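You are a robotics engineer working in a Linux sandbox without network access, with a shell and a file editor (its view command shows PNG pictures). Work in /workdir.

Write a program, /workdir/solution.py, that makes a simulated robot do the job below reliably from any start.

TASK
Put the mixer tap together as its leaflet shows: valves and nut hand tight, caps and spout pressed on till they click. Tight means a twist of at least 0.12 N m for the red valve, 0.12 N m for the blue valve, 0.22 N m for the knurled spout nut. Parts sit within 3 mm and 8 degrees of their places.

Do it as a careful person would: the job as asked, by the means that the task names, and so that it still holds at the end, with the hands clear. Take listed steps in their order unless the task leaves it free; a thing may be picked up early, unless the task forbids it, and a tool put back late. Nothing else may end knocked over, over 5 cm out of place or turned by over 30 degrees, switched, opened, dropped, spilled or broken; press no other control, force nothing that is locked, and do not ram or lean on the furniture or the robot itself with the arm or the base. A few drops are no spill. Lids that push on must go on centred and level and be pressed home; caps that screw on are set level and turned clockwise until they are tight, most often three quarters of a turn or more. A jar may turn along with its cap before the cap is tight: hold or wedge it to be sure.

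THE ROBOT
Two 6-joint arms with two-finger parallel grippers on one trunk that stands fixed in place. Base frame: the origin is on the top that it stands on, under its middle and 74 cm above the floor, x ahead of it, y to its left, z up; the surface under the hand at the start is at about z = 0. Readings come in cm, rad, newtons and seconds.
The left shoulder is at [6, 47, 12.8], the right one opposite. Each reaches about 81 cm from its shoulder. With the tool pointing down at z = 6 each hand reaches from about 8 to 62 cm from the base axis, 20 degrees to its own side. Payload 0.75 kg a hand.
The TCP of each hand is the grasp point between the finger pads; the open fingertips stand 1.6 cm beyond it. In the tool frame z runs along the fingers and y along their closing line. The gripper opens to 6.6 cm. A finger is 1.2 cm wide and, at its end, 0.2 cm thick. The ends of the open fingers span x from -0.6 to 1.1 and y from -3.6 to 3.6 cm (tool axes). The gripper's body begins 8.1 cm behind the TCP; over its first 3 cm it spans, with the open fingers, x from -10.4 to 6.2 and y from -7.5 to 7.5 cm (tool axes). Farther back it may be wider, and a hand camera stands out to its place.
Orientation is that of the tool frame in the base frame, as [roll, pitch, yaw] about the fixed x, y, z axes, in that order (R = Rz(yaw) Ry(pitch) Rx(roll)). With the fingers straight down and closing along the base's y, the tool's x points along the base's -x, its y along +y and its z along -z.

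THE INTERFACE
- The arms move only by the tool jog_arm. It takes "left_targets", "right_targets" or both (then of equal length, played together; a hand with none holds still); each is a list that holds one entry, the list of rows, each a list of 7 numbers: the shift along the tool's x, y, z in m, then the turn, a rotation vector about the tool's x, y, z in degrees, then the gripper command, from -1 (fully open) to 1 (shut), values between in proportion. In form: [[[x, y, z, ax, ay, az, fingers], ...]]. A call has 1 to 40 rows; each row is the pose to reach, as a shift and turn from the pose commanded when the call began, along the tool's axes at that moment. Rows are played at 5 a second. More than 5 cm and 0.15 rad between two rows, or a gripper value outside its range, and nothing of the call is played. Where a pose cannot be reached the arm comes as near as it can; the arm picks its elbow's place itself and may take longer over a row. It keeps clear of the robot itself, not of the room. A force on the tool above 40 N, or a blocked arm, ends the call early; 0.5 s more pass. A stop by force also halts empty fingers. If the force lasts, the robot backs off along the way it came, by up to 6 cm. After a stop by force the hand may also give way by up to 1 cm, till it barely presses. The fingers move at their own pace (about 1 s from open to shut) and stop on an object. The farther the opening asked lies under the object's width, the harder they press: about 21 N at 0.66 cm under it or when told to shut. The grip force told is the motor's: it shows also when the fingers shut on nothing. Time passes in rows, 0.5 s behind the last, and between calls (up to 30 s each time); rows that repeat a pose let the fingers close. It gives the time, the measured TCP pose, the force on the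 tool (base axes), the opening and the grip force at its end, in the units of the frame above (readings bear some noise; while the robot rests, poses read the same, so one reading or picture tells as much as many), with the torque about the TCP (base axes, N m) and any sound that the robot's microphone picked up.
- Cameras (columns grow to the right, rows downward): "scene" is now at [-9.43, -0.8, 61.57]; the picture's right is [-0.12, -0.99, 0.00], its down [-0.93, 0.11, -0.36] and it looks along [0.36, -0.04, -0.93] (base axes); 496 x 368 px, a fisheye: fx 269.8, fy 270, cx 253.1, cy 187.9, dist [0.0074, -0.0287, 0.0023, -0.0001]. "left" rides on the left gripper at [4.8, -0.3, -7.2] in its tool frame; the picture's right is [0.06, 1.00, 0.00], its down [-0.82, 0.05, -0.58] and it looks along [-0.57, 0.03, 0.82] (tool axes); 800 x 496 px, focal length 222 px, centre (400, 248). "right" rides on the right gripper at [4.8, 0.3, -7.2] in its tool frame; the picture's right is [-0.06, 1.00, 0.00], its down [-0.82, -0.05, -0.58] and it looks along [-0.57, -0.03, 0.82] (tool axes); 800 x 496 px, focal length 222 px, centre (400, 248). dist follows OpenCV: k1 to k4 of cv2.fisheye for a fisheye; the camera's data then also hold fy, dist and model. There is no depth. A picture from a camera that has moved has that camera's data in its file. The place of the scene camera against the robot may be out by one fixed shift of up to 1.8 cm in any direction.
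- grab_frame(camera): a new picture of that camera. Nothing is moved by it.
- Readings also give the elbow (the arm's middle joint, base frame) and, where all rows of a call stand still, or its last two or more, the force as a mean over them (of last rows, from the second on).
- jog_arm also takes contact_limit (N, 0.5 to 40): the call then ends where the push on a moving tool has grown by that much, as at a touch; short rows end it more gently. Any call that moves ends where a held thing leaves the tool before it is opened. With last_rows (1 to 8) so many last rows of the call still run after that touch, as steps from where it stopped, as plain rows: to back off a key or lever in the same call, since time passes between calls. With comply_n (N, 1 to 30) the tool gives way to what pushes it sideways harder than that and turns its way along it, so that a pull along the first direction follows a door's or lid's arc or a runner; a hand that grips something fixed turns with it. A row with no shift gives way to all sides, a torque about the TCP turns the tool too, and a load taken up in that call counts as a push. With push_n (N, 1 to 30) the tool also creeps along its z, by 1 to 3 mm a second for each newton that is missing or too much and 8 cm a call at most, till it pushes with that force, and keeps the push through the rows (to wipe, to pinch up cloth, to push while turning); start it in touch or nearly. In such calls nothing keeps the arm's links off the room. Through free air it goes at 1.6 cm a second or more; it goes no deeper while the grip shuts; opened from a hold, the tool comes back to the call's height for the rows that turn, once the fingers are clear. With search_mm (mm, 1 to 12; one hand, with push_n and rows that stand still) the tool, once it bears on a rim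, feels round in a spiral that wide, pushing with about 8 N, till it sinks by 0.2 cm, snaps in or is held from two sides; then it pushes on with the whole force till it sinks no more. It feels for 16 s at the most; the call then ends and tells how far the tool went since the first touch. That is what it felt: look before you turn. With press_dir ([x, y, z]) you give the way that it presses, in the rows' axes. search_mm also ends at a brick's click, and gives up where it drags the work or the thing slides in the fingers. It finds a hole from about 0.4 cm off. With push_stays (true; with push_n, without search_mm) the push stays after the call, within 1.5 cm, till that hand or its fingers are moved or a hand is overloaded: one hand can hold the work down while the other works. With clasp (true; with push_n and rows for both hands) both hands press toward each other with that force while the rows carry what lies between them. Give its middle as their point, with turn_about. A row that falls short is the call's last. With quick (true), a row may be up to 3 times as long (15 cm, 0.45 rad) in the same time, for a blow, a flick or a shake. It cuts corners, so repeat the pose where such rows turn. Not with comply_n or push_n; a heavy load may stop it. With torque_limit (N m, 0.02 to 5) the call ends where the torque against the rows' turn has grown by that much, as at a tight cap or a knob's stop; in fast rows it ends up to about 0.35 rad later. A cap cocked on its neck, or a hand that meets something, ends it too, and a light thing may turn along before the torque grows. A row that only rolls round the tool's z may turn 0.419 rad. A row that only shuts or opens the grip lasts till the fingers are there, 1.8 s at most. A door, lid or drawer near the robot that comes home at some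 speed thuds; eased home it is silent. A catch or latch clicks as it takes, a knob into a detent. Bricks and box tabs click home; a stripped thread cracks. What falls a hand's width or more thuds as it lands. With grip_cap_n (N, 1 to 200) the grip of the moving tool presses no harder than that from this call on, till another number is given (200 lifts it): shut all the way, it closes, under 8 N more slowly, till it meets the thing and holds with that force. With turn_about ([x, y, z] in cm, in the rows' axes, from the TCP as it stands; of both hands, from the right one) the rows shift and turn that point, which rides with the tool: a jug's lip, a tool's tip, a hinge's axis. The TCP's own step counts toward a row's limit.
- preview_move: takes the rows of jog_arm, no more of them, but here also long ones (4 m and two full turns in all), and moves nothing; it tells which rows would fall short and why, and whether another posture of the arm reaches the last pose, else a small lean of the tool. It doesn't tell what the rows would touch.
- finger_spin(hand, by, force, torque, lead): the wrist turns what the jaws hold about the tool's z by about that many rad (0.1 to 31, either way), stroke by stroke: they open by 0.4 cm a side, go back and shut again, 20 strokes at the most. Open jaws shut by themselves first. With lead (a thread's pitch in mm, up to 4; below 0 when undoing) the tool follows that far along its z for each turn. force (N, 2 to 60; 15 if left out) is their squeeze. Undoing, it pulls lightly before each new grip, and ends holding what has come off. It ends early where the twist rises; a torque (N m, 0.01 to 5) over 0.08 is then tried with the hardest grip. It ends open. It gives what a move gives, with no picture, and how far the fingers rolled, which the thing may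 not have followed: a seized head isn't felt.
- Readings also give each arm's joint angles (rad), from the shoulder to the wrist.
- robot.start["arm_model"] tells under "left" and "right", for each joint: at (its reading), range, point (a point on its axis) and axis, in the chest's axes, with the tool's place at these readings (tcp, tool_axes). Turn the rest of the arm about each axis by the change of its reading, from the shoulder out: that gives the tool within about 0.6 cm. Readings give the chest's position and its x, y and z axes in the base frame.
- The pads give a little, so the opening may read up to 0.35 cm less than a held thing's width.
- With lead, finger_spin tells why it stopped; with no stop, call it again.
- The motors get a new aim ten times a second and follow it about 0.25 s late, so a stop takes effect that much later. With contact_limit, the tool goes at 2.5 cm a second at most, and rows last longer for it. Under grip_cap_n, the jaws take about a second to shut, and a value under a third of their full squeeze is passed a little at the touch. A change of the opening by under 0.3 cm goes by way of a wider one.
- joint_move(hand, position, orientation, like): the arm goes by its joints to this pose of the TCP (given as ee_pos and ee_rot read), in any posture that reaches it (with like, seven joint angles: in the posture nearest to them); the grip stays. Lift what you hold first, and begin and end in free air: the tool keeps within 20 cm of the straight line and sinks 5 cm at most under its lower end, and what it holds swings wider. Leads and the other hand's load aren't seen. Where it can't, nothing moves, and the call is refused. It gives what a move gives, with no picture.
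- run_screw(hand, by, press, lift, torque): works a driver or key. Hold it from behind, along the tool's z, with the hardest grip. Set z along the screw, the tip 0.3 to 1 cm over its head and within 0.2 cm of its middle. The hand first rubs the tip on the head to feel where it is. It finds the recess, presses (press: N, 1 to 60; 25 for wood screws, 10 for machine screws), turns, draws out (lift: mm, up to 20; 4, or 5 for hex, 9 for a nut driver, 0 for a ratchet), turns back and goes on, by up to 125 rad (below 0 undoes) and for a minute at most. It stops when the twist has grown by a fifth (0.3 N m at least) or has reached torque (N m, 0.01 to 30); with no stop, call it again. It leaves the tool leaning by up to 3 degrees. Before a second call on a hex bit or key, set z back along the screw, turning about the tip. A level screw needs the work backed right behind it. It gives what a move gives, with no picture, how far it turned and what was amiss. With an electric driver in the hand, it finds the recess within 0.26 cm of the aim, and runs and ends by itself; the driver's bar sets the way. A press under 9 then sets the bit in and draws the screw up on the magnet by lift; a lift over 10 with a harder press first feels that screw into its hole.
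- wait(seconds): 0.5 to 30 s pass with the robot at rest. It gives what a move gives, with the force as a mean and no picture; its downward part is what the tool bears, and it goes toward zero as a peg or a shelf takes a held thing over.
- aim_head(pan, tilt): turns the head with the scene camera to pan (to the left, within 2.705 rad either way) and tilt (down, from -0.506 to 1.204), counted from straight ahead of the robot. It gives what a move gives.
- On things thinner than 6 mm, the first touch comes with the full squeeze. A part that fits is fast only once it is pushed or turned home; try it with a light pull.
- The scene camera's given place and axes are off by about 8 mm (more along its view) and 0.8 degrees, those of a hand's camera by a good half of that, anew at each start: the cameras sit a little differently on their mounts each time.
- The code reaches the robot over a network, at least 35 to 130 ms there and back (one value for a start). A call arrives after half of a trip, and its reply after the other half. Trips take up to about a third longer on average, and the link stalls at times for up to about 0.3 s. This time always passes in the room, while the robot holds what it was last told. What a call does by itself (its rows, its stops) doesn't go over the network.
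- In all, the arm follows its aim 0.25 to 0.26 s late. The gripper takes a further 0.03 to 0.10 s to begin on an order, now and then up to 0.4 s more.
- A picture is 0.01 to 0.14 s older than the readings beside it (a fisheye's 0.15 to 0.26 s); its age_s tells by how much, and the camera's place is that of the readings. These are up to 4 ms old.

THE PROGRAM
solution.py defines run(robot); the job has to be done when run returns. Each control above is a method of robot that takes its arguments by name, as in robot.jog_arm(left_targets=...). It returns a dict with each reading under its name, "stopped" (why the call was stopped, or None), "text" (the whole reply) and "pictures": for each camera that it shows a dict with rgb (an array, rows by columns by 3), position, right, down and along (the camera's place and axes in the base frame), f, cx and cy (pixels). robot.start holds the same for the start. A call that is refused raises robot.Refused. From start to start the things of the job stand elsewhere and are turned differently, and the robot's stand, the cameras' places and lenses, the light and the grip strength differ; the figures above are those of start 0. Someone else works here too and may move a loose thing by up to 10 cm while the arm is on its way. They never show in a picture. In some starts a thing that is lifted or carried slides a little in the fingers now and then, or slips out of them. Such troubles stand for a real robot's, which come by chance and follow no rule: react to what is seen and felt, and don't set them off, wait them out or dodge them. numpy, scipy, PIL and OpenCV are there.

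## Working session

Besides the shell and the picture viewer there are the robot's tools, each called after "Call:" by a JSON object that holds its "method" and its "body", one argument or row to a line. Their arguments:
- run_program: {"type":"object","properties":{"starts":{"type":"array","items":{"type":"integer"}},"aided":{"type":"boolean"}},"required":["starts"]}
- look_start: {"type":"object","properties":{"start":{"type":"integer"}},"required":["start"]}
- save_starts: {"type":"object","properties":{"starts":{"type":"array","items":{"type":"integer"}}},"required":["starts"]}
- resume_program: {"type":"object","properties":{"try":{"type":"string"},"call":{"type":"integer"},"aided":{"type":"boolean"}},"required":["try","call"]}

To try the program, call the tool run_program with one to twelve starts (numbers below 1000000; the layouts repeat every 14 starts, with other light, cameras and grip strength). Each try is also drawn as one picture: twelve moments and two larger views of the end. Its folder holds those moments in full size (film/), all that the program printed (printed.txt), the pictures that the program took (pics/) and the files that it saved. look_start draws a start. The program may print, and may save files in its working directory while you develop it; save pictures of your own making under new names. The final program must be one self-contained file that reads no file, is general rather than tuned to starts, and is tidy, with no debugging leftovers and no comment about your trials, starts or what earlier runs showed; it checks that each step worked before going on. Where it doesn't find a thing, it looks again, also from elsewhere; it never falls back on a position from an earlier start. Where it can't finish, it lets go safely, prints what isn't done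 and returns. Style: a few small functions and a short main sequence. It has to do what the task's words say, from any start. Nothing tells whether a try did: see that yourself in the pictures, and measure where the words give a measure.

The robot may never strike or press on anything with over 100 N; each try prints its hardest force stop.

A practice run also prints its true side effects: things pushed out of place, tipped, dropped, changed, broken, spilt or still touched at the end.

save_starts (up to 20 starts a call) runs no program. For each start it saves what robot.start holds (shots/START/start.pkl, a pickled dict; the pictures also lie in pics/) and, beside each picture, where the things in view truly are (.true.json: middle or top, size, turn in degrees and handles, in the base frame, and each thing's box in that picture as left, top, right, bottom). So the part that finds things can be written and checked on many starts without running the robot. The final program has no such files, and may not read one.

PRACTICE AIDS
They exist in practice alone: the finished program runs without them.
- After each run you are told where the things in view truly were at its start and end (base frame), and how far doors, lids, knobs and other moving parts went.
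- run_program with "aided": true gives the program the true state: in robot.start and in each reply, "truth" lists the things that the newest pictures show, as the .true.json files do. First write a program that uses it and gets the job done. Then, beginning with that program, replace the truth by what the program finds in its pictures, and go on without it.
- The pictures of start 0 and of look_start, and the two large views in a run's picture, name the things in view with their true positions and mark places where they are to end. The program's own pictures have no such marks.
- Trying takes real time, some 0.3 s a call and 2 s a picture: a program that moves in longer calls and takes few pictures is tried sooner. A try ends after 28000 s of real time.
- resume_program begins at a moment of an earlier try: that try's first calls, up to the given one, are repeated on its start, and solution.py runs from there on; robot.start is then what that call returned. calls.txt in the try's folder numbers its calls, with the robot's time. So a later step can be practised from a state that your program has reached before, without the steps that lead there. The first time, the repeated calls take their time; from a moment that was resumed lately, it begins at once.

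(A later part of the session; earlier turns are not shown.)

```bash
cd /workdir && cat src/80_assembly.py src/90_main.py
```

```text
# ---------------------------------------------------------------- assembly

TRIES = [(0, 0), (0, 0), (0.1, 0), (-0.05, 0.09), (-0.05, -0.09), (-0.14, 0)]
TIGHT = {RED_VALVE: 0.3, BLUE_VALVE: 0.3, NUT: 0.42}
THREAD, THREAD_TURN, STROKE = 0.5, 19.0, 4 * np.pi / 3
CLICKING = *CAPS, SPOUT
# The quality of fit that a part's empty place on the tap does not reach.
BEYOND_DOUBT = {PLATE: 0.31, SEAT: 0.45, LIMITER: 0.45, RING: 0.31, RED_VALVE: 0.37, BLUE_VALVE: 0.37, NUT: 0.37, SHROUD: 0.39,
                HANDLE: 0.24, RED_CAP: 0.41, BLUE_CAP: 0.41, SPOUT: 0.25}


def tap_error(bench, picture, place):
    """How far the tap lies from where the arm's calibration has it, as this picture shows."""
    pivot = frame(place[:3, 3])
    fit = Fit([picture], bench.tap(), np.eye(4), (0.3, 0.3, 0.2, 0.005, 0.005, 0.005), (8, 5, 3, 2, 2), pivot=pivot)
    note("tap", fit.quality, fit.count, untwist(inv(pivot) @ fit.pose @ pivot)[:3])
    return fit.pose if fit.quality > 0.2 else np.eye(4)


def lower(arm, goal):
    """Lowers the held part onto its place by short steps, and tries beside where it catches; tells whether it went in."""
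    kind, level, drifts = arm.part.kind, arm.part.kind.entry, [np.zeros(2)]

    def tool_at(height, aside=(0, 0)):
        return frame((*aside, height - kind.seat)) @ goal @ inv(arm.hold)

    def foot():
        return (arm.pose @ arm.hold - goal)[:3, 3] + (0, 0, kind.seat)

    if kind.clear > kind.entry:
        arm.settle(tool_at(kind.clear + 1.2))
    for aside in TRIES:
        aside = aside - np.mean(drifts, 0)
        arm.hop(tool_at(level, aside), arm.hold[:3, 3])
        drifts.append(foot()[:2] - aside)
        trace(arm, kind, "hop", foot())
        while kind.inside < foot()[2] < level - 0.2:
            level = foot()[2]
            arm.settle(tool_at(max(level - 0.7, kind.inside - 0.5), foot()[:2] / 2))
            trace(arm, kind, "step", foot())
        if kind is PLATE and foot()[2] > kind.inside:
            arm.press(8, search_mm=3)
            trace(arm, kind, "search", foot())
        if kind in BUSHES and 6.0 < foot()[2] < kind.inside:
            arm.settle(tool_at(5.8, foot()[:2] / 2))
            trace(arm, kind, "deep", foot())
        if "snap" in arm.sounds or foot()[2] < kind.inside and (kind not in CAPS or norm(foot()[:2]) < 0.15):
            return True
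        level = min(max(foot()[2], kind.inside) + 0.1, kind.entry)
    return False


def click_home(arm):
    for force in 5, 8, 11:
        if "snap" not in arm.sounds:
            arm.press(force)
            trace(arm, arm.part.kind, "press", arm.sounds)
    return "snap" in arm.sounds


def insert(bench, leg):
    """Puts the held part on its place, aiming by a picture of both."""
    arm, kind = leg.arm, leg.arm.part.kind
    rise = kind.clear - kind.seat + 1.8
    for _ in range(3):
        travel(bench, arm, lookout(leg.goal @ inv(arm.hold), rise))
        goal = tap_error(bench, measure_hold(arm), up(kind.entry - kind.seat) @ leg.goal) @ leg.goal
        tool = goal @ inv(arm.hold)
        if arm.width < kind.width - 0.6:
            raise Trouble(f"the {kind.name} has slid in the fingers")
        swivelled = tilt_of(inv(leg.hold) @ arm.hold) > (0.6 if kind is SPOUT else 0.2)
        if swivelled or not arm.reaches(up(rise - 0.4) @ tool, slack=0.03):
            break
        entered = lower(arm, goal)
        if entered and (kind not in CLICKING or click_home(arm)):
            return let_go(arm, arm.part, up(THREAD * (kind in TIGHT)) @ leg.goal)
        lift(arm, tool[2, 3] + rise - 0.3 - arm.pose[2, 3])
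        if entered:
            break
    raise Trouble(f"the {kind.name} did not go in")


def bore_contrast(picture, part):
    """How much browner the middle of a port's bottom is than its edge, which a bush down there covers."""
    def brownness(radius):
        points, eye = apply(part.pose, circle(radius, part.kind.height)), picture.pose[:3, 3]
        at_lip = points + (eye - points) * (LIP - points[0, 2]) / (eye[2] - points[0, 2])
        pixels = picture.project(points)
        colours = sample(picture.image, pixels) + 3.0
        in_view = (norm((at_lip - points.mean(0))[:, :2], axis=1) < 0.8) & (sample(picture.free, pixels) > 0)
        browns = np.log(colours[:, 0] / colours[:, 2])[in_view]
        return np.median(browns) if len(browns) > 5 else np.nan
    note("bore", brownness(0.15), brownness(0.62))
    return brownness(0.15) - brownness(0.62)


def hanging_poses(kind, pose, cocked):
    """Poses in which a part may hang over its place: at any height from there to where it enters, upright or cocked.

    A valve may also lie across its port.
    """
    lowest = kind.entry - 0.6 if kind in BUSHES else pose[2, 3]
    heights = np.linspace(lowest, kind.entry, 2 if kind.entry - lowest < 1 else 3) - pose[2, 3]
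    turns = [(0, 0, 0), (0, 0, np.pi / 4), *circle(0.35, sides=6)] if cocked else [(0, 0, 0)]
    poses = [up(height) @ pose @ frame((0, 0, kind.waist), turn) @ up(-kind.waist) for height in heights for turn in turns]
    if cocked and kind in VALVES:
        for tilt in 0.9, 1.25, 1.6:
            poses.extend(frame((*pose[:2, 3], LIP + 1.15), circle(tilt, sides=12)) @ up(-1.6))
    return poses


def inspection_views(leg, height):
    """Tool poses over the leg's goal, as upright as the reach allows, from which the camera sees it aslant and from overhead."""
    hand = leg.goal @ inv(leg.hold) @ about("y", np.pi)
    for lean in np.linspace(0, np.arcsin(hand[2, 0]), 4):
        above = pointing((*leg.goal[:2, 3], height), heading(hand), lean)
        overhead = -(pointing((0, 0, 0), 0, lean) @ leg.arm.mount)[0, 3] - 12 * max(lean - 0.15, 0)
        views = [lookout(above, *offset) for offset in ((0, -2.5), (0, overhead - 1.5), (1.5, overhead - 0.5), (1.5, -1))]
        if leg.arm.reaches(np.array(views)).all():
            break
    return [raised(leg.arm, view, 0) for view in views]


def inspect(bench, leg, kind, expected):
    """Looks, from several places, for a part that left the hand over the leg's goal; tells whether it is fitted.

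    It takes less to believe in a part that is expected there. One that hangs over its place counts as loose.
    """
    arm, part, pictures = leg.arm, Part(kind, up(THREAD * (kind in TIGHT)) @ leg.goal), []
    views = inspection_views(leg, max(part.pose[2, 3] + kind.height, LIP + 0.8) + 3.3)
    for pair, cocked in (views[:2], False), (views[2:], True):
        for view in pair:
            arm.move(view) if pictures else travel(bench, arm, view, opening=WIDEST)
            pictures.append(arm.look())
            pictures[-1].pose = inv(tap_error(bench, pictures[-1], part.pose)) @ pictures[-1].pose
        fit = best(locate(pictures, kind, pose, 0.3, bench.tap(), 0.08 if cocked else 0.05)
                   for pose in hanging_poses(kind, part.pose, cocked))
        miss, certain = untwist(inv(part.pose) @ fit.pose), fit.quality > BEYOND_DOUBT[kind]
        seen = certain or (expected and cocked and fit.quality > 0.2)
        trace(arm, kind, "seen", fit.quality, miss * (1, 1, 1, 57, 57, 57))
        askew = abs(wrap(miss[5], 2 * np.pi / len(kind.headings))) * kind.keyed
        if kind in BUSHES:
            part.fitted = any(bore_contrast(picture, part) > (0.2 if expected else 0.28) for picture in pictures[1:3])
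        elif kind in CLICKING:
            part.fitted = seen and "snap" in arm.sounds and askew < 0.12
        else:
            part.fitted = seen and norm(miss[:2]) < 0.3 and abs(miss[2]) < 0.45 and norm(miss[3:5]) < 0.1 and askew < 0.1
        if part.fitted:
            break
    if part.fitted or certain:
        bench.parts.append(part if part.fitted else Part(kind, fit.pose))
    return part.fitted


def look_again(bench, leg, kind):
    """Looks for a part that got lost over its place: there, elsewhere, and if it is nowhere else, there again."""
    inspect(bench, leg, kind, expected=False)
    bench.search(kind)
    if kind in bench.missing():
        inspect(bench, leg, kind, expected=True)


def roll(arm, angle, step, sink=0.0, **options):
    """Turns the hand about its own axis, clockwise for angles above zero; returns how far it went."""
    shares = np.linspace(0, 1, int(abs(angle) / step) + 2)[1:]
    before = arm.joints[5]
    for rows in np.array_split(shares, len(shares) // 38 + 1):
        done = abs(arm.joints[5] - before) / abs(angle) if rows[0] > shares[0] else 0
        if arm.jog(np.outer([*rows, rows[-1]] - np.float64(done), (0, 0, sink, 0, 0, angle)), **options)["stopped"]:
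            break
    return abs(arm.joints[5] - before)


def tighten(arm, angle, torque):
    """Turns what the fingers hold by up to that angle, creeping once it resists; tells whether the torque was reached."""
    roll(arm, angle, 0.15, angle * THREAD / THREAD_TURN, torque_limit=torque / 2)
    for _ in range(5):
        if 0.1 < abs(arm.torque[2]) < torque:
            roll(arm, 0.05, 0.03)
    return abs(arm.torque[2]) >= torque


def screw(bench, part):
    """Turns a valve or the nut clockwise, stroke by stroke, until it holds against the twist asked for."""
    kind = part.kind
    holds = inv(pointing((0, 0, kind.grip + PAD[2]), kind.headings))
    options = [(awkwardness(arm, part.pose @ inv(holds), kind.opening, 4, bench.obstacles(part))
                + 9 * abs(arm.joints_for(part.pose @ inv(holds))[:, 5] - arm.side * STROKE / 2), arm) for arm in bench.arms]
    costs, arm = min(options, key=lambda option: option[0].min())
    hold = holds[costs.argmin()]
    sight(bench, arm, part, hold)
    upright = frame((*part.pose[:2, 3], 0)) @ about("z", heading(part.pose))
    for _ in range(9):
        close_on(arm, kind, up(kind.seat + THREAD * max(1 - part.turned / THREAD_TURN, 0)) @ upright @ inv(hold))
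        start, turned, tight = arm.joints[5], part.turned, False
        for _ in range(8):
            if not tight and abs(arm.joints[5] - start) < STROKE - 0.1:
                tight = tighten(arm, STROKE - abs(arm.joints[5] - start), TIGHT[kind])
                part.turned = turned + abs(arm.joints[5] - start)
                trace(arm, kind, "roll", part.turned, arm.torque[2], arm.width, (arm.pose @ hold - upright)[:3, 3])
        if tight:
            let_go(arm, part, frame((0, part.pose[1, 3], kind.seat)) @ about("z", heading(arm.pose @ hold)))
            if part.turned < 0.7 * THREAD_TURN:
                raise Trouble(f"the {kind.name} got tight too early")
            return
        arm.grip(kind.opening)
        roll(arm, -abs(arm.joints[5] - start), 0.35)
    raise Trouble(f"the {kind.name} does not get tight")


def clear_plate(bench):
    """Moves away what stands on the loose cover plate or hangs over it."""
    plates = [hull for part in bench.parts if part.kind is PLATE for hull in part.hulls]
    for part in [part for part in bench.parts if part.kind not in (PLATE, SPOUT)]:
        points = apply(part.pose, part.kind.points)
        if (clearance(plates, points * (1, 1, 0), 0.0)[points[:, 2] > PLATE.height + 0.15] < 0.4).any():
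            shift_to_table(bench, part)


def fetch(bench, kind, place):
    """Picks up a part for that place, by way of the table where one hand cannot do it all; one that hangs over it comes first."""
    bench.search(kind)
    if kind is PLATE:
        clear_plate(bench)
    loose = [part for part in bench.parts if part.kind is kind and not part.fitted]
    hanging = [part for part in loose if norm((part.pose - place)[:2, 3]) < 3]
    ways = onto_tap(kind, place)
    choices = [(best_leg(bench, part, ways), part) for part in hanging or loose]
    if not choices:
        raise Lost(f"the {kind.name} is not to be found")
    leg, part = min(choices, key=lambda choice: (not choice[1].upright, choice[0].cost))
    note("LEG", leg.cost, leg.arm and leg.arm.name, part.pose[:3, 3], leg.arm and np.degrees(tilt_of(about("x", np.pi) @ leg.hold)))
    if kind is SPOUT and part.pose[2, 2] < 0.7 and leg.cost > 20:
        shift_to_table(bench, part, then=ways)
    for _ in range(3):
        if kind is not SPOUT and not part.upright:
            shift_to_table(bench, part)
    if kind is not SPOUT and best_leg(bench, part, ways).cost > 60:
        shift_to_table(bench, part, shared=True)
    leg = best_leg(bench, part, ways)
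    if leg.cost > 150 or not (part.upright or kind is SPOUT):
        raise Trouble(f"no hand can bring the {kind.name} to the tap")
    pick(bench, leg, part)
    return leg


def put_on(bench, leg):
    part = leg.arm.part
    insert(bench, leg)
    bench.lose(part)
    if not inspect(bench, leg, part.kind, expected=True):
        raise Trouble(f"the {part.kind.name} does not sit on its place")



# ---------------------------------------------------------------- the job

STEPS = [(PLATE, MIDDLE), (SEAT, LEFT), (SEAT, RIGHT), (LIMITER, MIDDLE), (RING, LEFT), (RING, MIDDLE), (RING, RIGHT),
         (RED_VALVE, LEFT), (BLUE_VALVE, RIGHT), (NUT, MIDDLE), (SHROUD, LEFT), (SHROUD, RIGHT), (HANDLE, LEFT), (HANDLE, RIGHT),
         (RED_CAP, LEFT), (BLUE_CAP, RIGHT), (SPOUT, MIDDLE)]


def recover(bench, arm):
    """Frees a hand after a mishap: what it still holds goes back on the table."""
    arm.failures.append(arm.pose)
    if arm.part and arm.width > 0.3 and not arm.dropped:
        try:
            put_back(bench, arm)
        except Trouble as trouble:
            print(f"Letting go: {trouble}.")
    if arm.part:
        bench.lose(arm.part)
        bench.last_seen = arm.pose[:3, 3]
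    arm.part, arm.dropped = None, False
    arm.grip(arm.width + 1.2)
    arm.settle(raised(arm, arm.pose, min(arm.pose[2, 3] + 5, 16)))


def do_step(bench, kind, y):
    note("STEP", kind.name, y)
    place, leg, lost_there = frame((0, y, kind.seat)) @ about("z", np.pi * (kind is SPOUT)), None, None
    for _ in range(12):
        try:
            if lost_there and kind in bench.missing():
                look_again(bench, lost_there, kind)
            if not bench.fitted(kind, y):
                leg = fetch(bench, kind, place)
                put_on(bench, leg)
            if kind in TIGHT:
                screw(bench, bench.fitted(kind, y))
            return
        except Lost:
            raise
        except (Trouble, bench.robot.Refused) as trouble:
            print(f"Trying again: {trouble}.")
            note("TROUBLE", trouble)
            for arm in bench.busy_arms():
                recover(bench, arm)
            if norm((bench.last_seen - place[:3, 3])[:2]) < 4:
                lost_there = leg
    raise Trouble(f"the {kind.name} could not be fitted")


def run(robot):
    bench, steps = Bench(robot), list(STEPS)
    try:
        bench.set_up()
        while steps:
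            do_step(bench, *steps[0])
            steps.pop(0)
        for arm in bench.arms:
            park(bench, arm)
        print("The tap is put together.")
    except Exception as trouble:
        for arm in bench.busy_arms():
            recover(bench, arm)
        print(f"Stopped: {trouble}. Not done: {', '.join(kind.name for kind, _ in steps) or 'parking the arms'}.")
```

```bash
cd /workdir && cat src/50_calibration.py src/55_finding.py
```

```text
# ---------------------------------------------------------------- calibration

JIG_PROBES = [("red", lattice([-4], np.linspace(7, 11, 6), [BOARD_TOP]), 3),
              ("blue", lattice([-4], np.linspace(-11, -7, 6), [BOARD_TOP]), 3),
              ("wood", lattice((-4.7, 4.4), np.linspace(-13.8, 13.8, 14), [BOARD_TOP]), 1),
              ("wood", lattice((-4, -1.3, 1.3, 4), (-13.8, 13.8), [BOARD_TOP]), 1),
              ("wood", lattice([-4], (-12, -6, 6, 12), [BOARD_TOP]), 1),
              ("table", lattice([5.6], np.linspace(-13.8, 13.8, 14), [BOARD_TOP]), 1),
              ("table", lattice([-5.7], np.linspace(-13.8, 13.8, 14), [0]), 1),
              ("table", lattice((-4, -1.3, 1.3, 4), (-15.6, 15.6), [1]), 1)]


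def fit_jig(picture):
    masks = {colour: cv2.GaussianBlur(mask.astype("f4"), (0, 0), 1.5) for colour, mask in colour_masks(picture).items()}
    peaks = []
    for yaw in np.radians(np.arange(-45, 46, 5)):
        poses = frame(lattice(np.arange(15, 60), np.arange(-35, 36), [0])) @ about("z", yaw)
        scores = sum(weight * sample(masks[colour], picture.project(apply(poses, points))).sum(1)
                     for colour, points, weight in JIG_PROBES)
        peaks.append((scores.max(), poses[scores.argmax()]))
    return Fit([picture], JIG, max(peaks, key=lambda peak: peak[0])[1], (1, 1, 0.7, 0.015, 0.015, 0.05), (4, 3, 2, 2))


def find_jig(robot):
    """The jig's pose in the base frame, as the scene camera sees it."""
    for pan, tilt in (0, 1.0), (-0.25, 0.85), (0.25, 1.1):
        robot.aim_head(pan=pan, tilt=tilt)
        fit = fit_jig(Picture(robot.grab_frame(camera="scene")["pictures"]["scene"]))
        note("jig", fit.quality, fit.pose[:3, 3])
        if fit.quality > 0.25:
            return frame(fit.pose[:3, 3] * (1, 1, 0)) @ about("z", heading(fit.pose))
    raise Trouble("the jig is not to be seen")


def calibrate_mount(arm):
    """Finds how the camera sits on the hand, from the open fingers in its picture."""
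    picture = arm.look()
    picture.pose, picture.free[3:-3, 3:-3] = arm.mount, 1
    solids = fingers(picture.width)
    points, normals, _ = visible_edges(picture, solids, np.eye(4), 3)
    points, normals = points[points[:, 2] > -1.2], normals[points[:, 2] > -1.2]
    outward = 0.12 * normals @ arm.mount[:3, :2].T
    probes = [("dark", points - outward, 1), ("light", points + outward, 1)]
    guess = colour_search(picture, probes, np.eye(4), np.array([0.5, 0.5, 0.5, 0, 0, 0]), np.eye(4))
    picture.free[int(picture.project(apply(guess, [(-1.3, 0, -1.2)]))[0, 1]):] = 0
    picture.hide(knuckles(picture.width), guess)
    fit = Fit([picture], solids, guess, (0.4, 0.4, 0.4, 0.008, 0.008, 0.008))
    if fit.quality > 0.45:
        arm.mount = inv(fit.pose) @ arm.mount
    note("mount", fit.quality)


def sight_jig(picture, solids):
    """Fits the jig in a hand camera's picture; a good fit also refines the arm's calibration."""
    arm = picture.arm
    tool = arm.pose_at(picture.joints)
    picture.pose = tool @ arm.mount
    spread = np.array([1.5, 1.5, 1, 0.06, 0.06, 0.06]) / (1 if len(arm.jig_views) < 3 else 3)
    for attempt in range(4):
        guess = colour_search(picture, JIG_PROBES, np.eye(4), spread, tool, attempt) if attempt else np.eye(4)
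        fit = Fit([picture], solids, guess, spread, (10, 6, 4, 3, 2, 2), gap=4, pivot=tool)
        if fit.quality > 0.42 and fit.count > 120:
            noise = inv(fit.information + 1e-3 * np.eye(6)) * 4 + np.diag([0.05] * 3 + [0.002] * 3) ** 2
            arm.jig_views.append((picture.joints, inv(fit.pose) @ tool, np.linalg.cholesky(inv(noise)).T))
            calibrate_arm(arm)
            return fit
    return None


def calibrate_arm(arm):
    """Solves for the joints' offsets and the base's pose that explain all views of the jig."""
    joints, seen, weights = map(np.array, zip(*arm.jig_views))
    spread = np.array([0.015, 0.015, 0.015, 0.05, 0.05, 0.05, 1.5, 1.5, 1, 0.003, 0.003, 0.015])

    def misses(errors):
        told = arm.first_base @ twist(errors[6:]) @ arm.forward(joints + errors[:6])
        scaled = np.einsum("nij,nj->ni", weights, untwist(inv(told) @ seen))
        return np.r_[(scaled / (1 + (scaled ** 2).sum(1, keepdims=True) / 20) ** 0.25).ravel(), errors / spread]

    errors = least_squares(misses, np.zeros(12), x_scale=spread).x
    arm.offsets, arm.base = errors[:6], arm.first_base @ twist(errors[6:])


# ---------------------------------------------------------------- finding things

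CELL = 0.25
CELLS = lattice(np.arange(-42, 42, CELL), np.arange(-70, 70, CELL), [0]).reshape(336, 560, 3)


def footprint(solids, cells=CELLS):
    """The height of the solids over each cell."""
    heights = np.zeros(cells.shape[:2], "f4")
    for solid in sorted(solids, key=lambda solid: solid.points[:, 2].max()):
        outline = cv2.convexHull(((solid.points - cells[0, 0])[:, 1::-1] / CELL).round().astype("i4"))
        cv2.fillConvexPoly(heights, outline, float(solid.points[:, 2].max()))
    return heights


def widened(heights, margin):
    size = 2 * round(abs(margin) / CELL) + 1
    change = cv2.dilate if margin > 0 else cv2.erode
    return change(heights.astype("f4"), cv2.getStructuringElement(cv2.MORPH_ELLIPSE, (size, size)))


def materials_in(picture):
    """For each pixel the material that its colour tells, as an index: chrome for any grey, rim for any other tint."""
    logs = np.log(cv2.GaussianBlur(picture.image.astype("f4"), (0, 0), 1.0) + 12)
    slope = np.hypot(*(cv2.Sobel(logs, -1, *order, scale=1 / 8) for order in ((1, 0), (0, 1)))).max(2)
    smooth = ((cv2.dilate(slope, np.ones((3, 3))) < 0.02) * picture.free).astype("u1")
    tones = np.log(picture.image.astype("f4") + 12) @ np.array([(1 / 3, 1, 0), (1 / 3, -1, 1), (1 / 3, 0, -1)], "f4")
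    pixels = picture.project(CELLS[48:208:4, 140:420:4])
    table = sample(tones, pixels)[sample(smooth, pixels) > 0]
    tones -= np.median(table, 0) if len(table) else (5, 0, 0)
    light, red_green, green_blue = np.moveaxis(tones, 2, 0)
    plain = smooth * (abs(cv2.blur(tones, (3, 3)) + (0.2, 0, 0)) < (0.37, 0.05, 0.06)).all(2)
    _, regions, sizes, _ = cv2.connectedComponentsWithStats(plain, connectivity=4)
    tests = dict(table=plain * (sizes[:, 4] > 1200)[regions] > 0,
                 red=(red_green > 0.6) & (green_blue < 0.35),
                 blue=(red_green + green_blue < -0.5) & (green_blue < -0.2),
                 green=(red_green < -0.25) & (green_blue > 0.2),
                 wood=(red_green + green_blue > 0.35) & (red_green > 0),
                 black=light < -0.7, rim=abs(red_green) > 0.25)
    return np.select(list(tests.values()), [MATERIALS.index(name) for name in tests], MATERIALS.index("chrome")).astype("u1")


def share_of(pictures, materials, heights):
    """For each cell, the share of the pictures that show one of the materials at its height."""
    points = (CELLS + np.multiply.outer(heights, (0, 0, 1)))[::2, ::2]
    wanted, views, hits = np.isin(MATERIALS, materials).astype("u1"), 0.1, 0
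    for picture in pictures:
        pixels = picture.project(points)
        weight = sample(picture.free, pixels) * np.clip(2.5 * unit(picture.pose[:3, 3] - points)[..., 2] - 0.8, 0, 1)
        views, hits = views + weight, hits + weight * sample(wanted[picture.materials], pixels)
    return cv2.pyrUp((hits / views).astype("f4"))


def best_views(pictures, points, count, least=0.003):
    """The pictures that show the points best: in full, from near and from above."""
    def merit(picture):
        sight = picture.pose[:3, 3] - np.mean(points, 0)
        return sample(picture.free, picture.project(points)).mean() ** 3 * sight[2] ** 2 / norm(sight) ** 3
    return [picture for picture in sorted(pictures, key=merit)[-count:] if merit(picture) >= least]


def tilt_of(pose):
    return np.arccos(pose[..., 2, 2].clip(-1, 1))


def locate(pictures, kind, guess, within, others=(), wobble=0.004):
    """The fit of a thing near the guess; it may be tilted from it by about `wobble`."""
    steps = np.linspace(-within, within, 2 * int(min(within / 0.12, 12)) + 1)
    shifts, starts = lattice(steps, steps, [0]), []
    pivot = frame(apply(guess, kind.points).mean(0))
    spins = not (kind.round and kind.radius < 4 and abs(guess[2, 2]) > 0.9)
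    for turn in [0] if not spins else [-0.3, -0.15, 0, 0.15, 0.3] if kind.radius < 4 else [-0.04, 0, 0.04]:
        turned = pivot @ about("z", turn) @ inv(pivot) @ guess
        scores = sum(np.prod(scan(picture, kind.solids, turned, shifts), 0) for picture in pictures)
        starts.append((scores.max(), frame(shifts[scores.argmax()]), turned))
    _, shift, turned = max(starts, key=lambda entry: entry[0])
    others = [solid.moved(inv(shift @ turned)) for solid in others
              if norm(solid.middle - pivot[:3, 3]) < solid.radius + kind.radius + 6]
    return Fit(pictures, kind.solids, shift @ turned, (0.3, 0.3, 0.15, wobble, wobble, 0.1 * spins), (4, 3, 2, 2),
               pivot=shift @ pivot, others=others)


def outline_matches(kind, tilt, shown):
    """Poses at which the outline of a large thing matches a map of where its material shows."""
    window, peaks, chosen = CELLS[:201, :201] - CELLS[100, 100], [], []
    for angle in np.radians(np.arange(-45, 46, 5) if kind is LEAFLET else np.arange(0, 360, 5)):
        pose = about("z", angle) @ kind.resting(tilt)
        inner = footprint([solid.moved(pose) for solid in kind.solids], window) > 0
        outer = widened(inner, 2.4) - widened(inner, 1)
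        scores = cv2.filter2D(shown, -1, inner / inner.sum() - 0.6 * outer / outer.sum(), borderType=cv2.BORDER_CONSTANT)
        tops = np.argwhere(scores == widened(scores, 1))
        peaks += [(scores[i, j], CELLS[i, j], angle, pose) for i, j in tops[np.argsort(scores[tuple(tops.T)])[-3:]]]
    for _, place, angle, pose in sorted(peaks, key=lambda peak: -peak[0]):
        if len(chosen) < 8 and all(norm(place - there) > 4 or abs(wrap(angle - turn)) > 0.25 for there, turn, _ in chosen):
            chosen.append((place, angle, frame(place) @ pose))
    return [pose for _, _, pose in chosen]


def edge_matches(pictures, kind, tilt, allowed, floor):
    """Poses over the allowed cells at which the edges of a small part match those of the pictures."""
    period = 360 if 0 < tilt < 180 else 1 if kind.round else 360 / len(kind.headings)
    matches, chosen = [], []
    for i, j in itertools.product(*(range(0, size, 16) for size in allowed.shape)):
        tile = np.s_[i:i + 16, j:j + 16]
        places = (CELLS[tile] + floor[tile][..., None] * (0, 0, 1))[allowed[tile]]
        views = best_views(pictures, places.mean(0) + circle(2.5, 1, sides=8), 4) if len(places) else []
        if len(views) < 2:
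            continue
        middle, scores = places.mean(0), np.zeros((4, 16, 16), "f4")
        for angle in np.radians(np.arange(0, period, 22.5)):
            guess = frame(middle) @ about("z", angle) @ kind.resting(tilt)
            scores[:len(views), allowed[tile]] = [np.prod(scan(view, kind.solids, guess, places - middle), 0) for view in views]
            fused = np.sort(ndimage.maximum_filter(scores, (1, 3, 3)) + 0.2 * scores, 0)[1:].mean(0)[allowed[tile]]
            matches.append((fused.max(), places[fused.argmax()], frame(places[fused.argmax()] - middle) @ guess))
    for _, place, pose in sorted(matches, key=lambda match: -match[0]):
        if len(chosen) < 8 and all(norm(place - there) > 1.5 for there, _ in chosen):
            chosen.append((place, pose))
    return [pose for _, pose in chosen]


def find(pictures, kind, tilt, supports, others, area):
    """Fits of a thing that rests at about this tilt in the area, on the table or on the supports, clear of all other solids."""
    floor, rest, large = widened(footprint(supports), 0.4), kind.resting(tilt), kind.radius > 4
    free = area & (widened(footprint(others), 0.4) == 0) & (floor < 4)
    height = floor + min(apply(rest, [(0, 0, kind.waist)])[0, 2], 0.5 if kind.colour == "chrome" else 3)
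    shown = share_of(pictures, ["chrome", "black"] if kind.colour == "chrome" else [kind.colour], height) * free
    if large:
        guesses = outline_matches(kind, tilt, shown ** 2)
    elif kind.colour == "chrome":
        guesses = edge_matches(pictures, kind, tilt, free & (widened(widened(shown > 0.45, -0.5), 1) > 0), floor)
    else:
        guesses = edge_matches(pictures, kind, tilt, free & (widened(shown > min(0.3 * kind.height, 0.3), 1.7) > 0), floor)
    if 0 < tilt < 180 and not large:
        guesses += [kind.reversed(guess) for guess in guesses]
    views = [best_views(pictures, apply(guess, kind.balls[:, :3]), 5, 0 if large else 0.003) for guess in guesses]
    wobble = 0.004 if tilt in (0, *kind.tilts) else 0.15
    return [locate(seen_in, kind, guess, 0.15 * kind.radius if large else 0.4, [*supports, *others], wobble)
            for guess, seen_in in zip(guesses, views) if len(seen_in) > 1]


def unknown_things(pictures, known):
    """Prisms round whatever else stands on the table."""
    standing, prisms = widened(footprint(known), 2) == 0, []
    for level, top in (0.5, 3), (3, 6), (6, 9), (9, 13):
        standing &= share_of(pictures, [name for name in MATERIALS if name not in ("table", "chrome")], level) > 0.75
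        labels, count = ndimage.label(widened(widened(standing, -0.6), 0.6))
        for label in range(1, count + 1):
            outline = cv2.convexHull(CELLS[labels == label][:, :2].astype("f4"))[:, 0]
            prisms.append(Solid("black", [(x, y, z) for x, y in outline for z in (-1, top)]))
    return prisms
```

```bash
cd /workdir && cat src/60_planning.py src/65_bench.py
```

```text
# ---------------------------------------------------------------- planning

TABLE = box("table", (-200, 200), (-200, 200), (-5, 0))
LEANS, STEEP_LEANS = np.radians((0, 10, 18, 26, 36, -10, -20, -30)), np.radians((-34, -22, 0, 30, 44, 54))


def clearance(solids, centres, radii, far=4.0):
    """How far each ball is from the nearest solid, up to `far`."""
    flat, gaps = centres.reshape(-1, 3), np.broadcast_to(far + radii, centres.shape[:-1]).flatten()
    for solid in solids:
        near = np.flatnonzero(norm(flat - solid.middle, axis=1) < solid.radius + gaps)
        gaps[near] = np.minimum(gaps[near], (flat[near] @ solid.planes[:, :3].T + solid.planes[:, 3]).max(1))
    return gaps.reshape(centres.shape[:-1]) - radii


def crowding(arm, poses, width, solids):
    """A cost for each pose, which grows as the hand nears the solids or the table."""
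    centres, radii = arm.balls(arm.joints_for(poses), width)
    gaps = clearance(solids, centres, radii, far=2.0)
    gaps = np.minimum(gaps, np.where(radii > 1, centres[..., 2] - radii - 0.3, 2))
    return (0.1 * np.maximum(1.5 - gaps, 0) ** 2 + 10 * np.maximum(0.2 - gaps, 0)).sum(-1)


def lookout(pose, rise, aside=2.5):
    """A pose above and ahead of the given one, from which the fingers do not hide its place."""
    return frame(unit(pose[..., :3, 0] * (1, 1, 0)) * -aside + (0, 0, rise)) @ pose


def awkwardness(arm, tools, width, rise, solids):
    """A cost for coming down into each of these tool poses from `rise` above it; infinite out of reach."""
    joints = arm.joints_for(tools)
    costs = 0.1 * joints[:, 5] ** 2 + 0.1 / np.maximum(joints[:, 2] - 0.4, 0.01) ** 2
    costs += 8 * np.maximum(1.5 - arm.body_gap(tools), 0) ** 2
    for failed in arm.failures:
        costs += 12 * np.exp(-norm(untwist(inv(failed) @ tools) / (4, 4, 4, 0.3, 0.3, 0.3), axis=1) ** 2)
    fine = arm.reaches(tools) & arm.reaches(up(rise + 0.5) @ tools) & arm.reaches(lookout(tools, rise))
    if fine.any():
        costs[fine] += crowding(arm, tools[fine], width, solids) + crowding(arm, lookout(tools[fine], rise), WIDEST, solids)
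    return np.where(fine, costs, np.inf)


def rise_over(part, tool):
    """How far a hand that grips the part has to rise to be clear of it."""
    top = max(solid.points[:, 2].max() for solid in part.solids)
    return np.clip(top - apply(tool, [PAD])[0, 2], 0.3, 6.2) + 1.7


def grips(part):
    """Groups of tool poses that take the part; those of one group hold it alike."""
    kind, rise, groups = part.kind, part.pose[2, 2], []
    if part.upright or (kind in (HANDLE, PLATE) and rise > 0.7):
        point = apply(part.pose, [(0, 0, kind.grip)])[0]
        yaws = heading(part.pose) + (np.array([0, np.pi]) if kind is RING and point[2] > 1.6 else kind.headings)
        return [up(0.35 * abs(lean) * (kind.height > 1)) @ pointing(point, yaws, lean) @ frame(-PAD)
                for lean in LEANS if kind is not RING or abs(lean) < 0.2]
    girths = [part.pose @ up(kind.grip if rise > 0.7 else kind.waist)]
    if kind is SPOUT and abs(part.pose[2, 1]) > 0.8:
        girths.extend(part.pose @ ARCH @ about("y", np.radians((45, 90, 135))) @ frame((-ARCH[0, 3], 0, 0)))
    for girth in girths:
        point = np.maximum(girth[:3, 3], (-np.inf, -np.inf, 0.85))
        headings = [ALL_ROUND] if rise < -0.85 else np.arctan2(girth[1, 2], girth[0, 2]) + np.array([[0], [np.pi]])
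        groups += [pointing(point, yaws, lean) @ frame(-PAD) for lean in STEEP_LEANS for yaws in headings]
    return groups


def onto_tap(kind, place):
    """The ways in which a part may go onto the tap: its poses, their costs, and how far above them the hand stops and starts."""
    def ways(hold):
        spins = kind.headings - kind.headings[0] if kind.keyed else ALL_ROUND
        swivels_in_fingers = kind is HANDLE and hold[2, 2] > -0.995
        leverage = abs(apply(inv(hold), [PAD])[0, 0]) * (kind is SPOUT)
        low, high = max(kind.inside - kind.seat - 0.4, 0), kind.clear - kind.seat + 1.8
        return place @ about("z", spins), 80 * swivels_in_fingers + 20 * leverage, low, high
    return ways


def onto_table(kind, spot, tilt=0, spins=ALL_ROUND):
    """The ways in which a part may be put on the table with little drop, about upright or lying at a tilt."""
    def ways(hold):
        if hold[2, 2] < -0.85 and not tilt:
            return spot @ about("z", spins), 0, 0, 2
        turned = pointing((0, 0, 0), 0, np.radians(np.arange(-60, 91, 4))) @ hold
        turned = about("z", -np.arctan2(turned[:, 1, 2], turned[:, 0, 2])) @ turned
        turned[:, :3, 3] = -apply(turned, kind.points).mean(1) + turned[:, :3, 3]
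        turned[:, 2, 3] -= apply(turned, kind.points)[..., 2].min(1)
        balls = hand_balls(kind.width)
        drops = np.maximum((balls[:, 3] + 0.7 * (balls[:, 3] > 1) - apply(turned @ inv(hold), balls[:, :3])[..., 2]).max(1), 0)
        turned[:, 2, 3] += drops
        costs = ((tilt_of(turned) - tilt) / (0.15 if tilt or kind.height > 6 else 0.3)) ** 2 + 2 * drops
        costs += 30 * (1 - turned[:, 2, 1] ** 2) * (kind is SPOUT)
        chosen = np.argsort(costs)[:4]
        return (spot @ about("z", spins)[:, None] @ turned[chosen]).reshape(-1, 4, 4), np.tile(costs[chosen], len(spins)), 0, 2
    return ways


Leg = collections.namedtuple("Leg", "cost arm hold goal")


def best_leg(bench, part, ways):
    """The best way for one arm to take a part and bring it to a goal; the hold is the part's pose in the tool's frame."""
    solids, width, legs = bench.obstacles(part), part.kind.opening, [Leg(np.inf, None, None, None)]
    for arm, tools in itertools.product(bench.arms, grips(part)):
        taking = awkwardness(arm, tools, width, rise_over(part, tools[0]) + 1, solids)
        if taking.min() < np.inf:
            hold = inv(tools[taking.argmin()]) @ part.pose
            goals, costs, low, high = ways(hold)
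            costs = costs + awkwardness(arm, up(low) @ goals @ inv(hold), width, high - low, solids)
            leaning = tilt_of(about("x", np.pi) @ tools[0]) ** 2 * (15 if part.upright else 2)
            legs.append(Leg(taking.min() + costs.min() + leaning, arm, hold, goals[costs.argmin()]))
    return min(legs, key=lambda leg: leg.cost)


def onto_side(bench, part, spot, then):
    """The leg that lays a part on its side so that the next one goes best in those ways, with the cost of both."""
    pose, legs = part.pose, []
    for yaw in ALL_ROUND[::2]:
        leg = best_leg(bench, part, onto_table(part.kind, spot, np.radians(part.kind.tilts[0]), np.array([yaw])))
        if leg.arm:
            part.put(leg.goal)
        legs.append(leg._replace(cost=leg.cost + min(best_leg(bench, part, then).cost, 80)))
        part.put(pose)
    return min(legs, key=lambda leg: leg.cost)


def free_spot(bench, part, shared=False):
    """An open place on the table, not far from the part; a shared one lies in reach of both arms."""
    spots = lattice(np.arange(-27, -6), np.arange(-36, 37), [0])
    room = clearance(bench.obstacles(part), spots + (0, 0, 0.3), 0.0, far=part.kind.radius + (5 if part.upright else 9))
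    spans = np.array([norm(spots[:, :2] - apply(arm.base, [arm.shoulder])[0, :2], axis=1) for arm in bench.arms])
    nearest = norm(part.pose[:2, 3] - [apply(arm.base, [arm.shoulder])[0, :2] for arm in bench.arms], axis=1).argmin()
    stretch = np.maximum(abs((spans.max(0) if shared else spans[nearest]) - 42) - 11, 0)
    return frame(spots[np.argmax(room - 0.4 * stretch - 0.02 * norm(spots - part.pose[:3, 3], axis=1))])


def raised(arm, pose, height):
    """The pose lifted to that height, and drawn towards the shoulder as far as the arm's reach demands."""
    inward = unit((apply(arm.base, [arm.shoulder])[0] - pose[:3, 3]) * (1, 1, 0))
    shifts = np.r_[np.arange(0, 15, 0.5), -np.arange(0, 15, 0.5)]
    poses = frame(shifts[:, None] * inward + (0, 0, max(height - pose[2, 3], 0))) @ pose
    fine = arm.reaches(poses)
    return poses[fine.argmax()] if fine.any() else pose


def lift(arm, rise):
    stopped = arm.settle(raised(arm, arm.pose, arm.pose[2, 3] + rise))
    if stopped:
        raise Trouble(f"the {arm.name} hand cannot rise: {stopped}")


def travel(bench, arm, goal, opening=None):
    """Moves the hand to the goal, over everything that is in its way."""
    for other in bench.arms:
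        if other is not arm and not other.parked:
            park(bench, other)
    solids, routes, width = [TABLE, *bench.obstacles(arm.part)], [], max(arm.width, opening or arm.opening)
    load = [np.column_stack([apply(arm.hold, arm.part.kind.balls[:, :3]), arm.part.kind.balls[:, 3]])] if arm.part else ()
    for height in max(arm.pose[2, 3], goal[2, 3]) + np.arange(0, 24, 2):
        corners = [raised(arm, arm.pose, height), raised(arm, goal, height)]
        path = np.vstack([arm.joints_for(corners[0]), arm.route(*arm.joints_for(np.array(corners)), 2.0)])
        gap = clearance(solids, *arm.balls(path, width, load)).min()
        routes.append((min(gap, 1.8) - 0.02 * height, corners))
        if gap > 1.8:
            break
    arm.parked = False
    stops = [arm.pose, *max(routes, key=lambda route: route[0])[1], goal]
    corners = [pose for pose, last in zip(stops[1:-1], stops) if min(norm(pose - last), norm(pose - goal)) > 0.2]
    arm.move(*corners, goal, opening=opening)


def park(bench, arm):
    arm.parked = True
    travel(bench, arm, arm.base @ pointing((25, 38 * arm.side, 28), -0.4 * arm.side), opening=WIDEST)
    arm.parked = True

# ---------------------------------------------------------------- the bench and what is on it

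# Views for the left hand, mirrored for the right one: x, y, z, and yaw and lean in degrees.
TABLE_VIEWS = [(30, 38, 25, 0, 0), (39, 44, 25, 35, 0), (42, 32, 24, 0, 12), (39, 17, 23, -20, 15), (31, 16, 23, -90, 0),
               (27, 13, 22, 0, 0), (18, 15, 22, -5, -5), (19, 17, 22, -90, 0), (13, 23, 22, -150, 0), (9, 21, 23, 155, 0),
               (15, 29, 23, 0, 0), (27, 30, 24, 80, 0)]
OUTER_VIEWS = [(44, 50, 26, 20, 10), (43, 58, 26, 0, 10), (36, 60, 26, 45, 5), (28, 67, 26, 70, 0), (33, 68, 26, 20, 0)]
JIG_VIEWS = [(-7, 4, 15, 0, 5), (-3, 9, 14, -80, -5), (0, 12, 14, -130, 0), (-8, 12, 14, -35, 20), (-4, 6, 16, 40, -5),
             (-3, 3, 12, -30, -8)]
ALL_PARTS = [PLATE, SPOUT, *VALVES, *CAPS, LIMITER, NUT, *[RING] * 3, *[HANDLE] * 2, *[SHROUD] * 2, *[SEAT] * 2]
AT_FIRST, FALLEN, ANYHOW = range(3)


def view_pose(arm, x, y, z, yaw, lean):
    return pointing((x, y * arm.side, z), np.radians(yaw) * arm.side, np.radians(lean))


class Bench:
    """The two arms and all that is known of the things on the table, in the jig's frame."""

    def __init__(self, robot):
        self.robot, self.arms = robot, [Arm(robot, name) for name in ("left", "right")]
        self.parts, self.fixtures, self.clutter, self.robot_solids, self.mirages = [], {}, [], [], []
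        self.last_seen, self.random = np.array([-15.0, 0, 0]), np.random.default_rng(0)

    def obstacles(self, without=None):
        others = [*self.fixtures.values(), *(part for part in self.parts if part is not without)]
        return [*JIG, *self.robot_solids, *self.clutter, *(hull for thing in others for hull in thing.hulls)]

    def solids(self, without=None):
        others = [*self.fixtures.values(), *(part for part in self.parts if part is not without)]
        return [*JIG, *(solid for thing in others for solid in thing.solids)]

    def tap(self):
        return [*JIG, *(solid for part in self.parts if part.fitted and part.kind not in BUSHES for solid in part.solids)]

    def spout_home(self):
        return self.fixtures[STAND].pose @ up(0.6)

    def busy_arms(self):
        return [arm for arm in self.arms if not arm.parked]

    def fitted(self, kind, y):
        return next((part for part in self.parts if part.fitted and part.kind is kind and abs(part.pose[1, 3] - y) < 2), None)

    def missing(self):
        counts = collections.Counter(ALL_PARTS) - collections.Counter(part.kind for part in self.parts)
        return list(counts.elements())

    def lose(self, part):
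        self.parts.remove(part)
        self.last_seen = part.pose[:3, 3]

    def doubt(self, part):
        """Forgets a loose part that is not there or cannot be got at; after a second time it is sought elsewhere first."""
        self.lose(part)
        self.mirages.append(part)

    def area(self, state):
        """The cells in which things are looked for: those about the jig first; for fallen parts, only those in reach."""
        spans = np.min([norm((CELLS - apply(arm.base, [arm.shoulder]))[..., :2], axis=2) for arm in self.arms], 0)
        return ((abs(CELLS[..., 1]) < 50) | (state == ANYHOW)) & ((spans < 68) | (state == AT_FIRST))

    def set_up(self):
        """Finds the jig, calibrates both arms on it and takes stock of the table."""
        for arm in self.arms:
            arm.move(pointing((25, 38 * arm.side, 28), -0.4 * arm.side))
        base, pictures = inv(find_jig(self.robot)), []
        self.robot_solids = [solid.moved(base) for solid in (cylinder("black", 5.5, -1, 8), cylinder("black", 3, -1, 60))]
        for arm in self.arms:
            arm.base = arm.first_base = base
            calibrate_mount(arm)
            poses = [*(base @ view_pose(arm, *view) for view in TABLE_VIEWS), *(view_pose(arm, *view) for view in JIG_VIEWS)]
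            for index, pose in enumerate(poses):
                if index == len(TABLE_VIEWS):
                    arm.move(raised(arm, poses[index], 24))
                arm.move(raised(arm, pose, 0))
                pictures.append(arm.look())
                sight_jig(pictures[-1], JIG)
            if len(arm.jig_views) < 4:
                raise Trouble(f"the {arm.name} hand's camera does not find the jig")
            arm.move(raised(arm, arm.pose, 24), base @ pointing((25, 38 * arm.side, 28), -0.4 * arm.side))
        for picture in pictures:
            picture.pose = picture.arm.pose_at(picture.joints) @ picture.arm.mount
        self.take_stock(pictures, AT_FIRST)
        self.clutter = unknown_things(pictures, self.solids())

    def take_stock(self, pictures, state):
        """Forgets the loose parts that are no longer where they were, and looks for all that are missing."""
        for picture in pictures:
            picture.materials = materials_in(picture)
        for kind in STAND, RACK, LEAFLET:
            if kind not in self.fixtures:
                fit = best(find(pictures, kind, 0, [], self.solids(), self.area(state)))
                self.fixtures[kind] = Part(kind, frame(fit.pose[:3, 3] * (1, 1, 0)) @ about("z", heading(fit.pose)))
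        self.parts = [part for part in self.parts if part.fitted or self.still_there(pictures, part)]
        for kind, count in collections.Counter(self.missing()).items():
            for fit in sorted(self.sightings(pictures, kind, state), key=lambda fit: -fit.quality):
                known, doubts = (sum(norm((fit.pose - part.pose)[:3, 3]) < 1.5 for part in parts if part.kind is kind)
                                 for parts in (self.parts, self.mirages))
                if count and not known and doubts < 2 and fit.quality > kind.sure * (0.8 if state == AT_FIRST else 1):
                    note("found", kind.name, fit.quality, fit.pose[:3, 3], np.degrees(tilt_of(fit.pose)))
                    self.parts.append(Part(kind, fit.pose, strayed=state != AT_FIRST))
                    count -= 1

    def still_there(self, pictures, part):
        points = apply(part.pose, part.kind.balls[:, :3])
        views = [view for view in best_views(pictures, points, 4)
                 if sample(view.free, view.project(points)).all() and unit(view.pose[:3, 3] - points[0])[2] > 0.6]
        return len(views) < 2 or locate(views, part.kind, part.pose, 0.4, self.solids(part)).quality > 0.17

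    def sightings(self, pictures, kind, state):
        """Fits of a kind of part wherever it may rest. The spout may also be in its stand, or have fallen over its post."""
        fallen, small = state != AT_FIRST, kind.radius < 4
        supports = [*self.fixtures[RACK].solids] if kind is RING or fallen else []
        for part in self.parts:
            if part.kind is PLATE and small and (part.fitted or kind.colour not in ("chrome", "black")):
                supports += part.solids
        if small and fallen:
            supports += [*JIG[:4], *self.fixtures[STAND].solids[:2]]
        others = [solid for solid in (*self.solids(), *self.robot_solids, *self.clutter) if solid not in supports]
        tilts, area = [0] * (kind is not SPOUT) + [*kind.tilts] * fallen, self.area(state)
        fits = [fit for tilt in tilts for fit in find(pictures, kind, tilt, supports, others, area)]
        if small and state == ANYHOW:
            beside = area & (widened(footprint(supports), 3) > 0)
            fits += [fit for tilt in (25, 55, 85, 125, 155) for fit in find(pictures, kind, tilt, supports, others, beside)]
        if kind is SPOUT:
            guesses = [(self.spout_home(), 0.3, 0.004)]
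            for yaw, pitch in lattice(np.linspace(-0.3, 0.3, 7), (1.58, 1.72)) if fallen else ():
                on_post = self.fixtures[STAND].pose @ frame((9.7, 0, 11.15)) @ about("z", yaw) @ about("y", pitch)
                guesses.append((on_post @ up(-8), 1.5, 0.1))
            for guess, within, wobble in guesses:
                views = best_views(pictures, apply(guess, kind.balls[:, :3]), 5, 0)
                fits.append(locate(views, kind, guess, within, self.solids(), wobble))
        middles = [solid.middle for solid in kind.solids]
        return [fit for fit in fits if clearance(self.fixtures[LEAFLET].solids, apply(fit.pose, middles), 0.0).min() > -0.5]

    def look_from(self, arm, poses):
        pictures = []
        for pose in poses:
            for height in pose[2, 3] + np.array([0, 4, 8]):
                view = raised(arm, pose, height)
                if arm.reaches(view) and crowding(arm, view, WIDEST, self.obstacles()) < 0.05:
                    travel(self, arm, view, opening=WIDEST)
                    pictures.append(arm.look())
                    break
        return pictures

    def look_round(self, place):
        arm = min(self.arms, key=lambda arm: norm(apply(arm.base, [arm.shoulder]) - place))
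        yaw = np.arctan2(*(place - apply(arm.base, [arm.shoulder])[0])[1::-1])
        views = [(7, 0, 0, 0, 10), (2, 8, 0, -50, 0), (-5, 5, 0, -20, 0), (-5, -5, 0, 20, 0), (2, -8, 0, 50, 0), (0, 0, 0, 0, -5)]
        return self.look_from(arm, [frame((*place[:2], 17)) @ about("z", yaw) @ view_pose(arm, *view) for view in views])

    def search(self, kind):
        """Looks for the missing parts: round where one was seen last, then all over the table, from other places each time.

        For the kind that is needed now, it goes on to look farther out and for one that leans on something.
        """
        for attempt in range(6):
            if not self.missing() or (attempt > 1 and kind not in self.missing()):
                return
            if attempt == 4:
                self.mirages.clear()
            shift = self.random.uniform(-2, 2, 3) * (1, 1, 0)
            if attempt % 2:
                views, pictures = TABLE_VIEWS + OUTER_VIEWS * (attempt > 1), []
                for arm in self.arms:
                    pictures += self.look_from(arm, [frame(shift) @ arm.base @ view_pose(arm, *view) for view in views])
            else:
                pictures = self.look_round(self.last_seen + shift)
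            if pictures:
                self.take_stock(pictures, FALLEN if attempt < 2 else ANYHOW)
            if attempt in (3, 5):
                self.clutter += unknown_things(pictures, self.solids() + self.clutter)
```

```bash
cd /workdir && ls runs | sed 's/_start.*//' | uniq -c && ls dev && cat dev/wrapper_solution.py && cat dev/wrap.py && ls runs/021_start42 && df -h . | tail -1
```

```text
      1 003
      1 004
      3 005
      6 006
      1 007
      4 008
      4 009
     12 010
      3 011
      2 012
      4 013
      6 014
     12 015
     12 020
     12 021
     12 022
     12 023
     12 024
__pycache__
aid.py
an1.py
an2.py
an3.py
arm0.py
ba.py
cal1.py
cal2.py
cal3.py
cal4.py
cal5.py
calls.py
core.py
data.py
det.py
edit.py
exp.py
final.sh
final_solution.py
fing.py
gaps.py
geo0.py
harness.py
holdx.py
hops.py
jig0.py
jig1.py
jig2.py
jig3.py
kin.py
leans.py
lint.py
meas.py
mont.py
montage.py
moved.py
off.py
offa.py
offb.py
offc.py
offe.py
offh.py
offl.py
offp.py
offp2.py
offq.py
offr.py
offs.py
offsp.py
offv.py
plot.py
ports.py
probe.py
seen.py
servo.py
shape.py
sheet.py
show.sh
slides.py
stops.py
stress.py
stress_solution.py
summ.py
t.py
t1.py
t2.py
tilts.py
vis.py
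wrap.py
wrapper_solution.py
yaws.py
import sys; sys.path.insert(0,'/workdir/dev')
from wrap import run
"""dev only: runs core with logging"""
from harness import *
from core import *
KINDS={'cover plate':PLATE,'valve seat':SEAT,'flow limiter':LIMITER,'seal ring':RING,'red valve':RED_VALVE,'blue valve':BLUE_VALVE,'knurled spout nut':NUT,'valve shroud':SHROUD,'cross handle':HANDLE,'red index cap':RED_CAP,'blue index cap':BLUE_CAP,'swan neck spout':SPOUT}
B=[]
def trace(arm,kind,label,*values,picture=None):
    T=[t for t in S['last'].get('truth',[]) if KINDS.get(t['name']) is kind]; extra=()
    if T:
        t=min(T,key=lambda t:norm((np.array(t['centre'])-JIGAT-arm.pose[:3,3])[:2])); c=np.array(t['centre'])-JIGAT
        extra='| true',np.array([c[0],wrap(c[1],9),t['foot_top_z'][0]]),'tilt',t['tilt'],'yaw',t['yaw']
    note(label,*values,*extra)
C.trace=trace
_note=C.note
def note2(*a):
    if a[0]=='STEP': S['tag']=a[1].split()[-1]+'%+d'%a[2]; save()
    _note(*a)
C.note=note2
_init=C.Bench.__init__
def init(s,r): _init(s,r); B.append(s)
C.Bench.__init__=init
STATES=[]
def save():
    b=B[0]; STATES.append(dict(n=S['n'],tag=S['tag'],parts=[(p.kind.name,p.pose,p.fitted) for p in b.parts],fixtures=[(p.kind.name,p.pose) for p in b.fixtures.values()],clutter=b.clutter,arms=copy.deepcopy([{**strip(a)} for a in b.arms])))
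    dump(arms=[strip(a) for a in b.arms],states=STATES)
def run(robot):
    robot=Proxy(robot); S['tag']='survey'
    try: C.run(robot)
    except Exception: print(traceback.format_exc()[-700:]); note(traceback.format_exc())
    finally: S['tag']='end'; save()
calls.txt
film
film.png
log.pkl
notes.txt
pics
printed.txt
solution.py
/dev/vda        252G   11G   71G  14% /
```

```bash
cd /workdir && for r in runs/024_start*; do echo "== $r: $(tail -1 $r/calls.txt | cut -c1-60)"; cat $r/printed.txt | cut -c1-160; done
```

```text
== runs/024_start112: 903 1437.6 s jog_arm
Trying again: the seal ring did not go in.
Trying again: the red index cap did not go in.
Trying again: the red index cap did not go in.
The tap is put together.
== runs/024_start113: 963 1631.7 s jog_arm
Trying again: the cover plate is not where it was.
Trying again: the right arm was stopped on its way: stopped in row 10 (right hand): the force on the tool passed its limit at 40 N (the readings are from after 
Trying again: the cover plate does not sit on its place.
Trying again: the valve seat is not where it was.
Trying again: the valve seat is not where it was.
The tap is put together.
== runs/024_start114: 730 1152.6 s jog_arm
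The tap is put together.
== runs/024_start115: 834 1381.6 s jog_arm
Trying again: the flow limiter does not sit on its place.
Trying again: the fingers missed the flow limiter.
Trying again: the fingers missed the flow limiter.
Trying again: the fingers missed the flow limiter.
Trying again: the fingers missed the flow limiter.
Trying again: the fingers missed the flow limiter.
The tap is put together.
== runs/024_start116: 807 1277.6 s jog_arm
The tap is put together.
== runs/024_start117: 737 1214.4 s jog_arm
The tap is put together.
== runs/024_start118: 802 1264.5 s jog_arm
Trying again: the red index cap did not go in.
Trying again: the blue index cap did not go in.
The tap is put together.
== runs/024_start119: 800 1253.8 s jog_arm
Trying again: the cross handle does not sit on its place.
Trying again: the red index cap did not go in.
The tap is put together.
== runs/024_start120: 817 1376.3 s jog_arm
Trying again: the valve shroud is not where it was.
Trying again: the left hand lost what it held.
The tap is put together.
== runs/024_start121: 889 1439.0 s jog_arm
Trying again: the right hand lost what it held.
Trying again: the red index cap did not go in.
The tap is put together.
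== runs/024_start122: 758 1237.7 s jog_arm
Trying again: the fingers missed the valve seat.
Trying again: the valve seat is not where it was.
The tap is put together.
== runs/024_start123: 821 1363.4 s jog_arm
Trying again: the left hand lost what it held.
Trying again: the right hand lost what it held.
The tap is put together.
```

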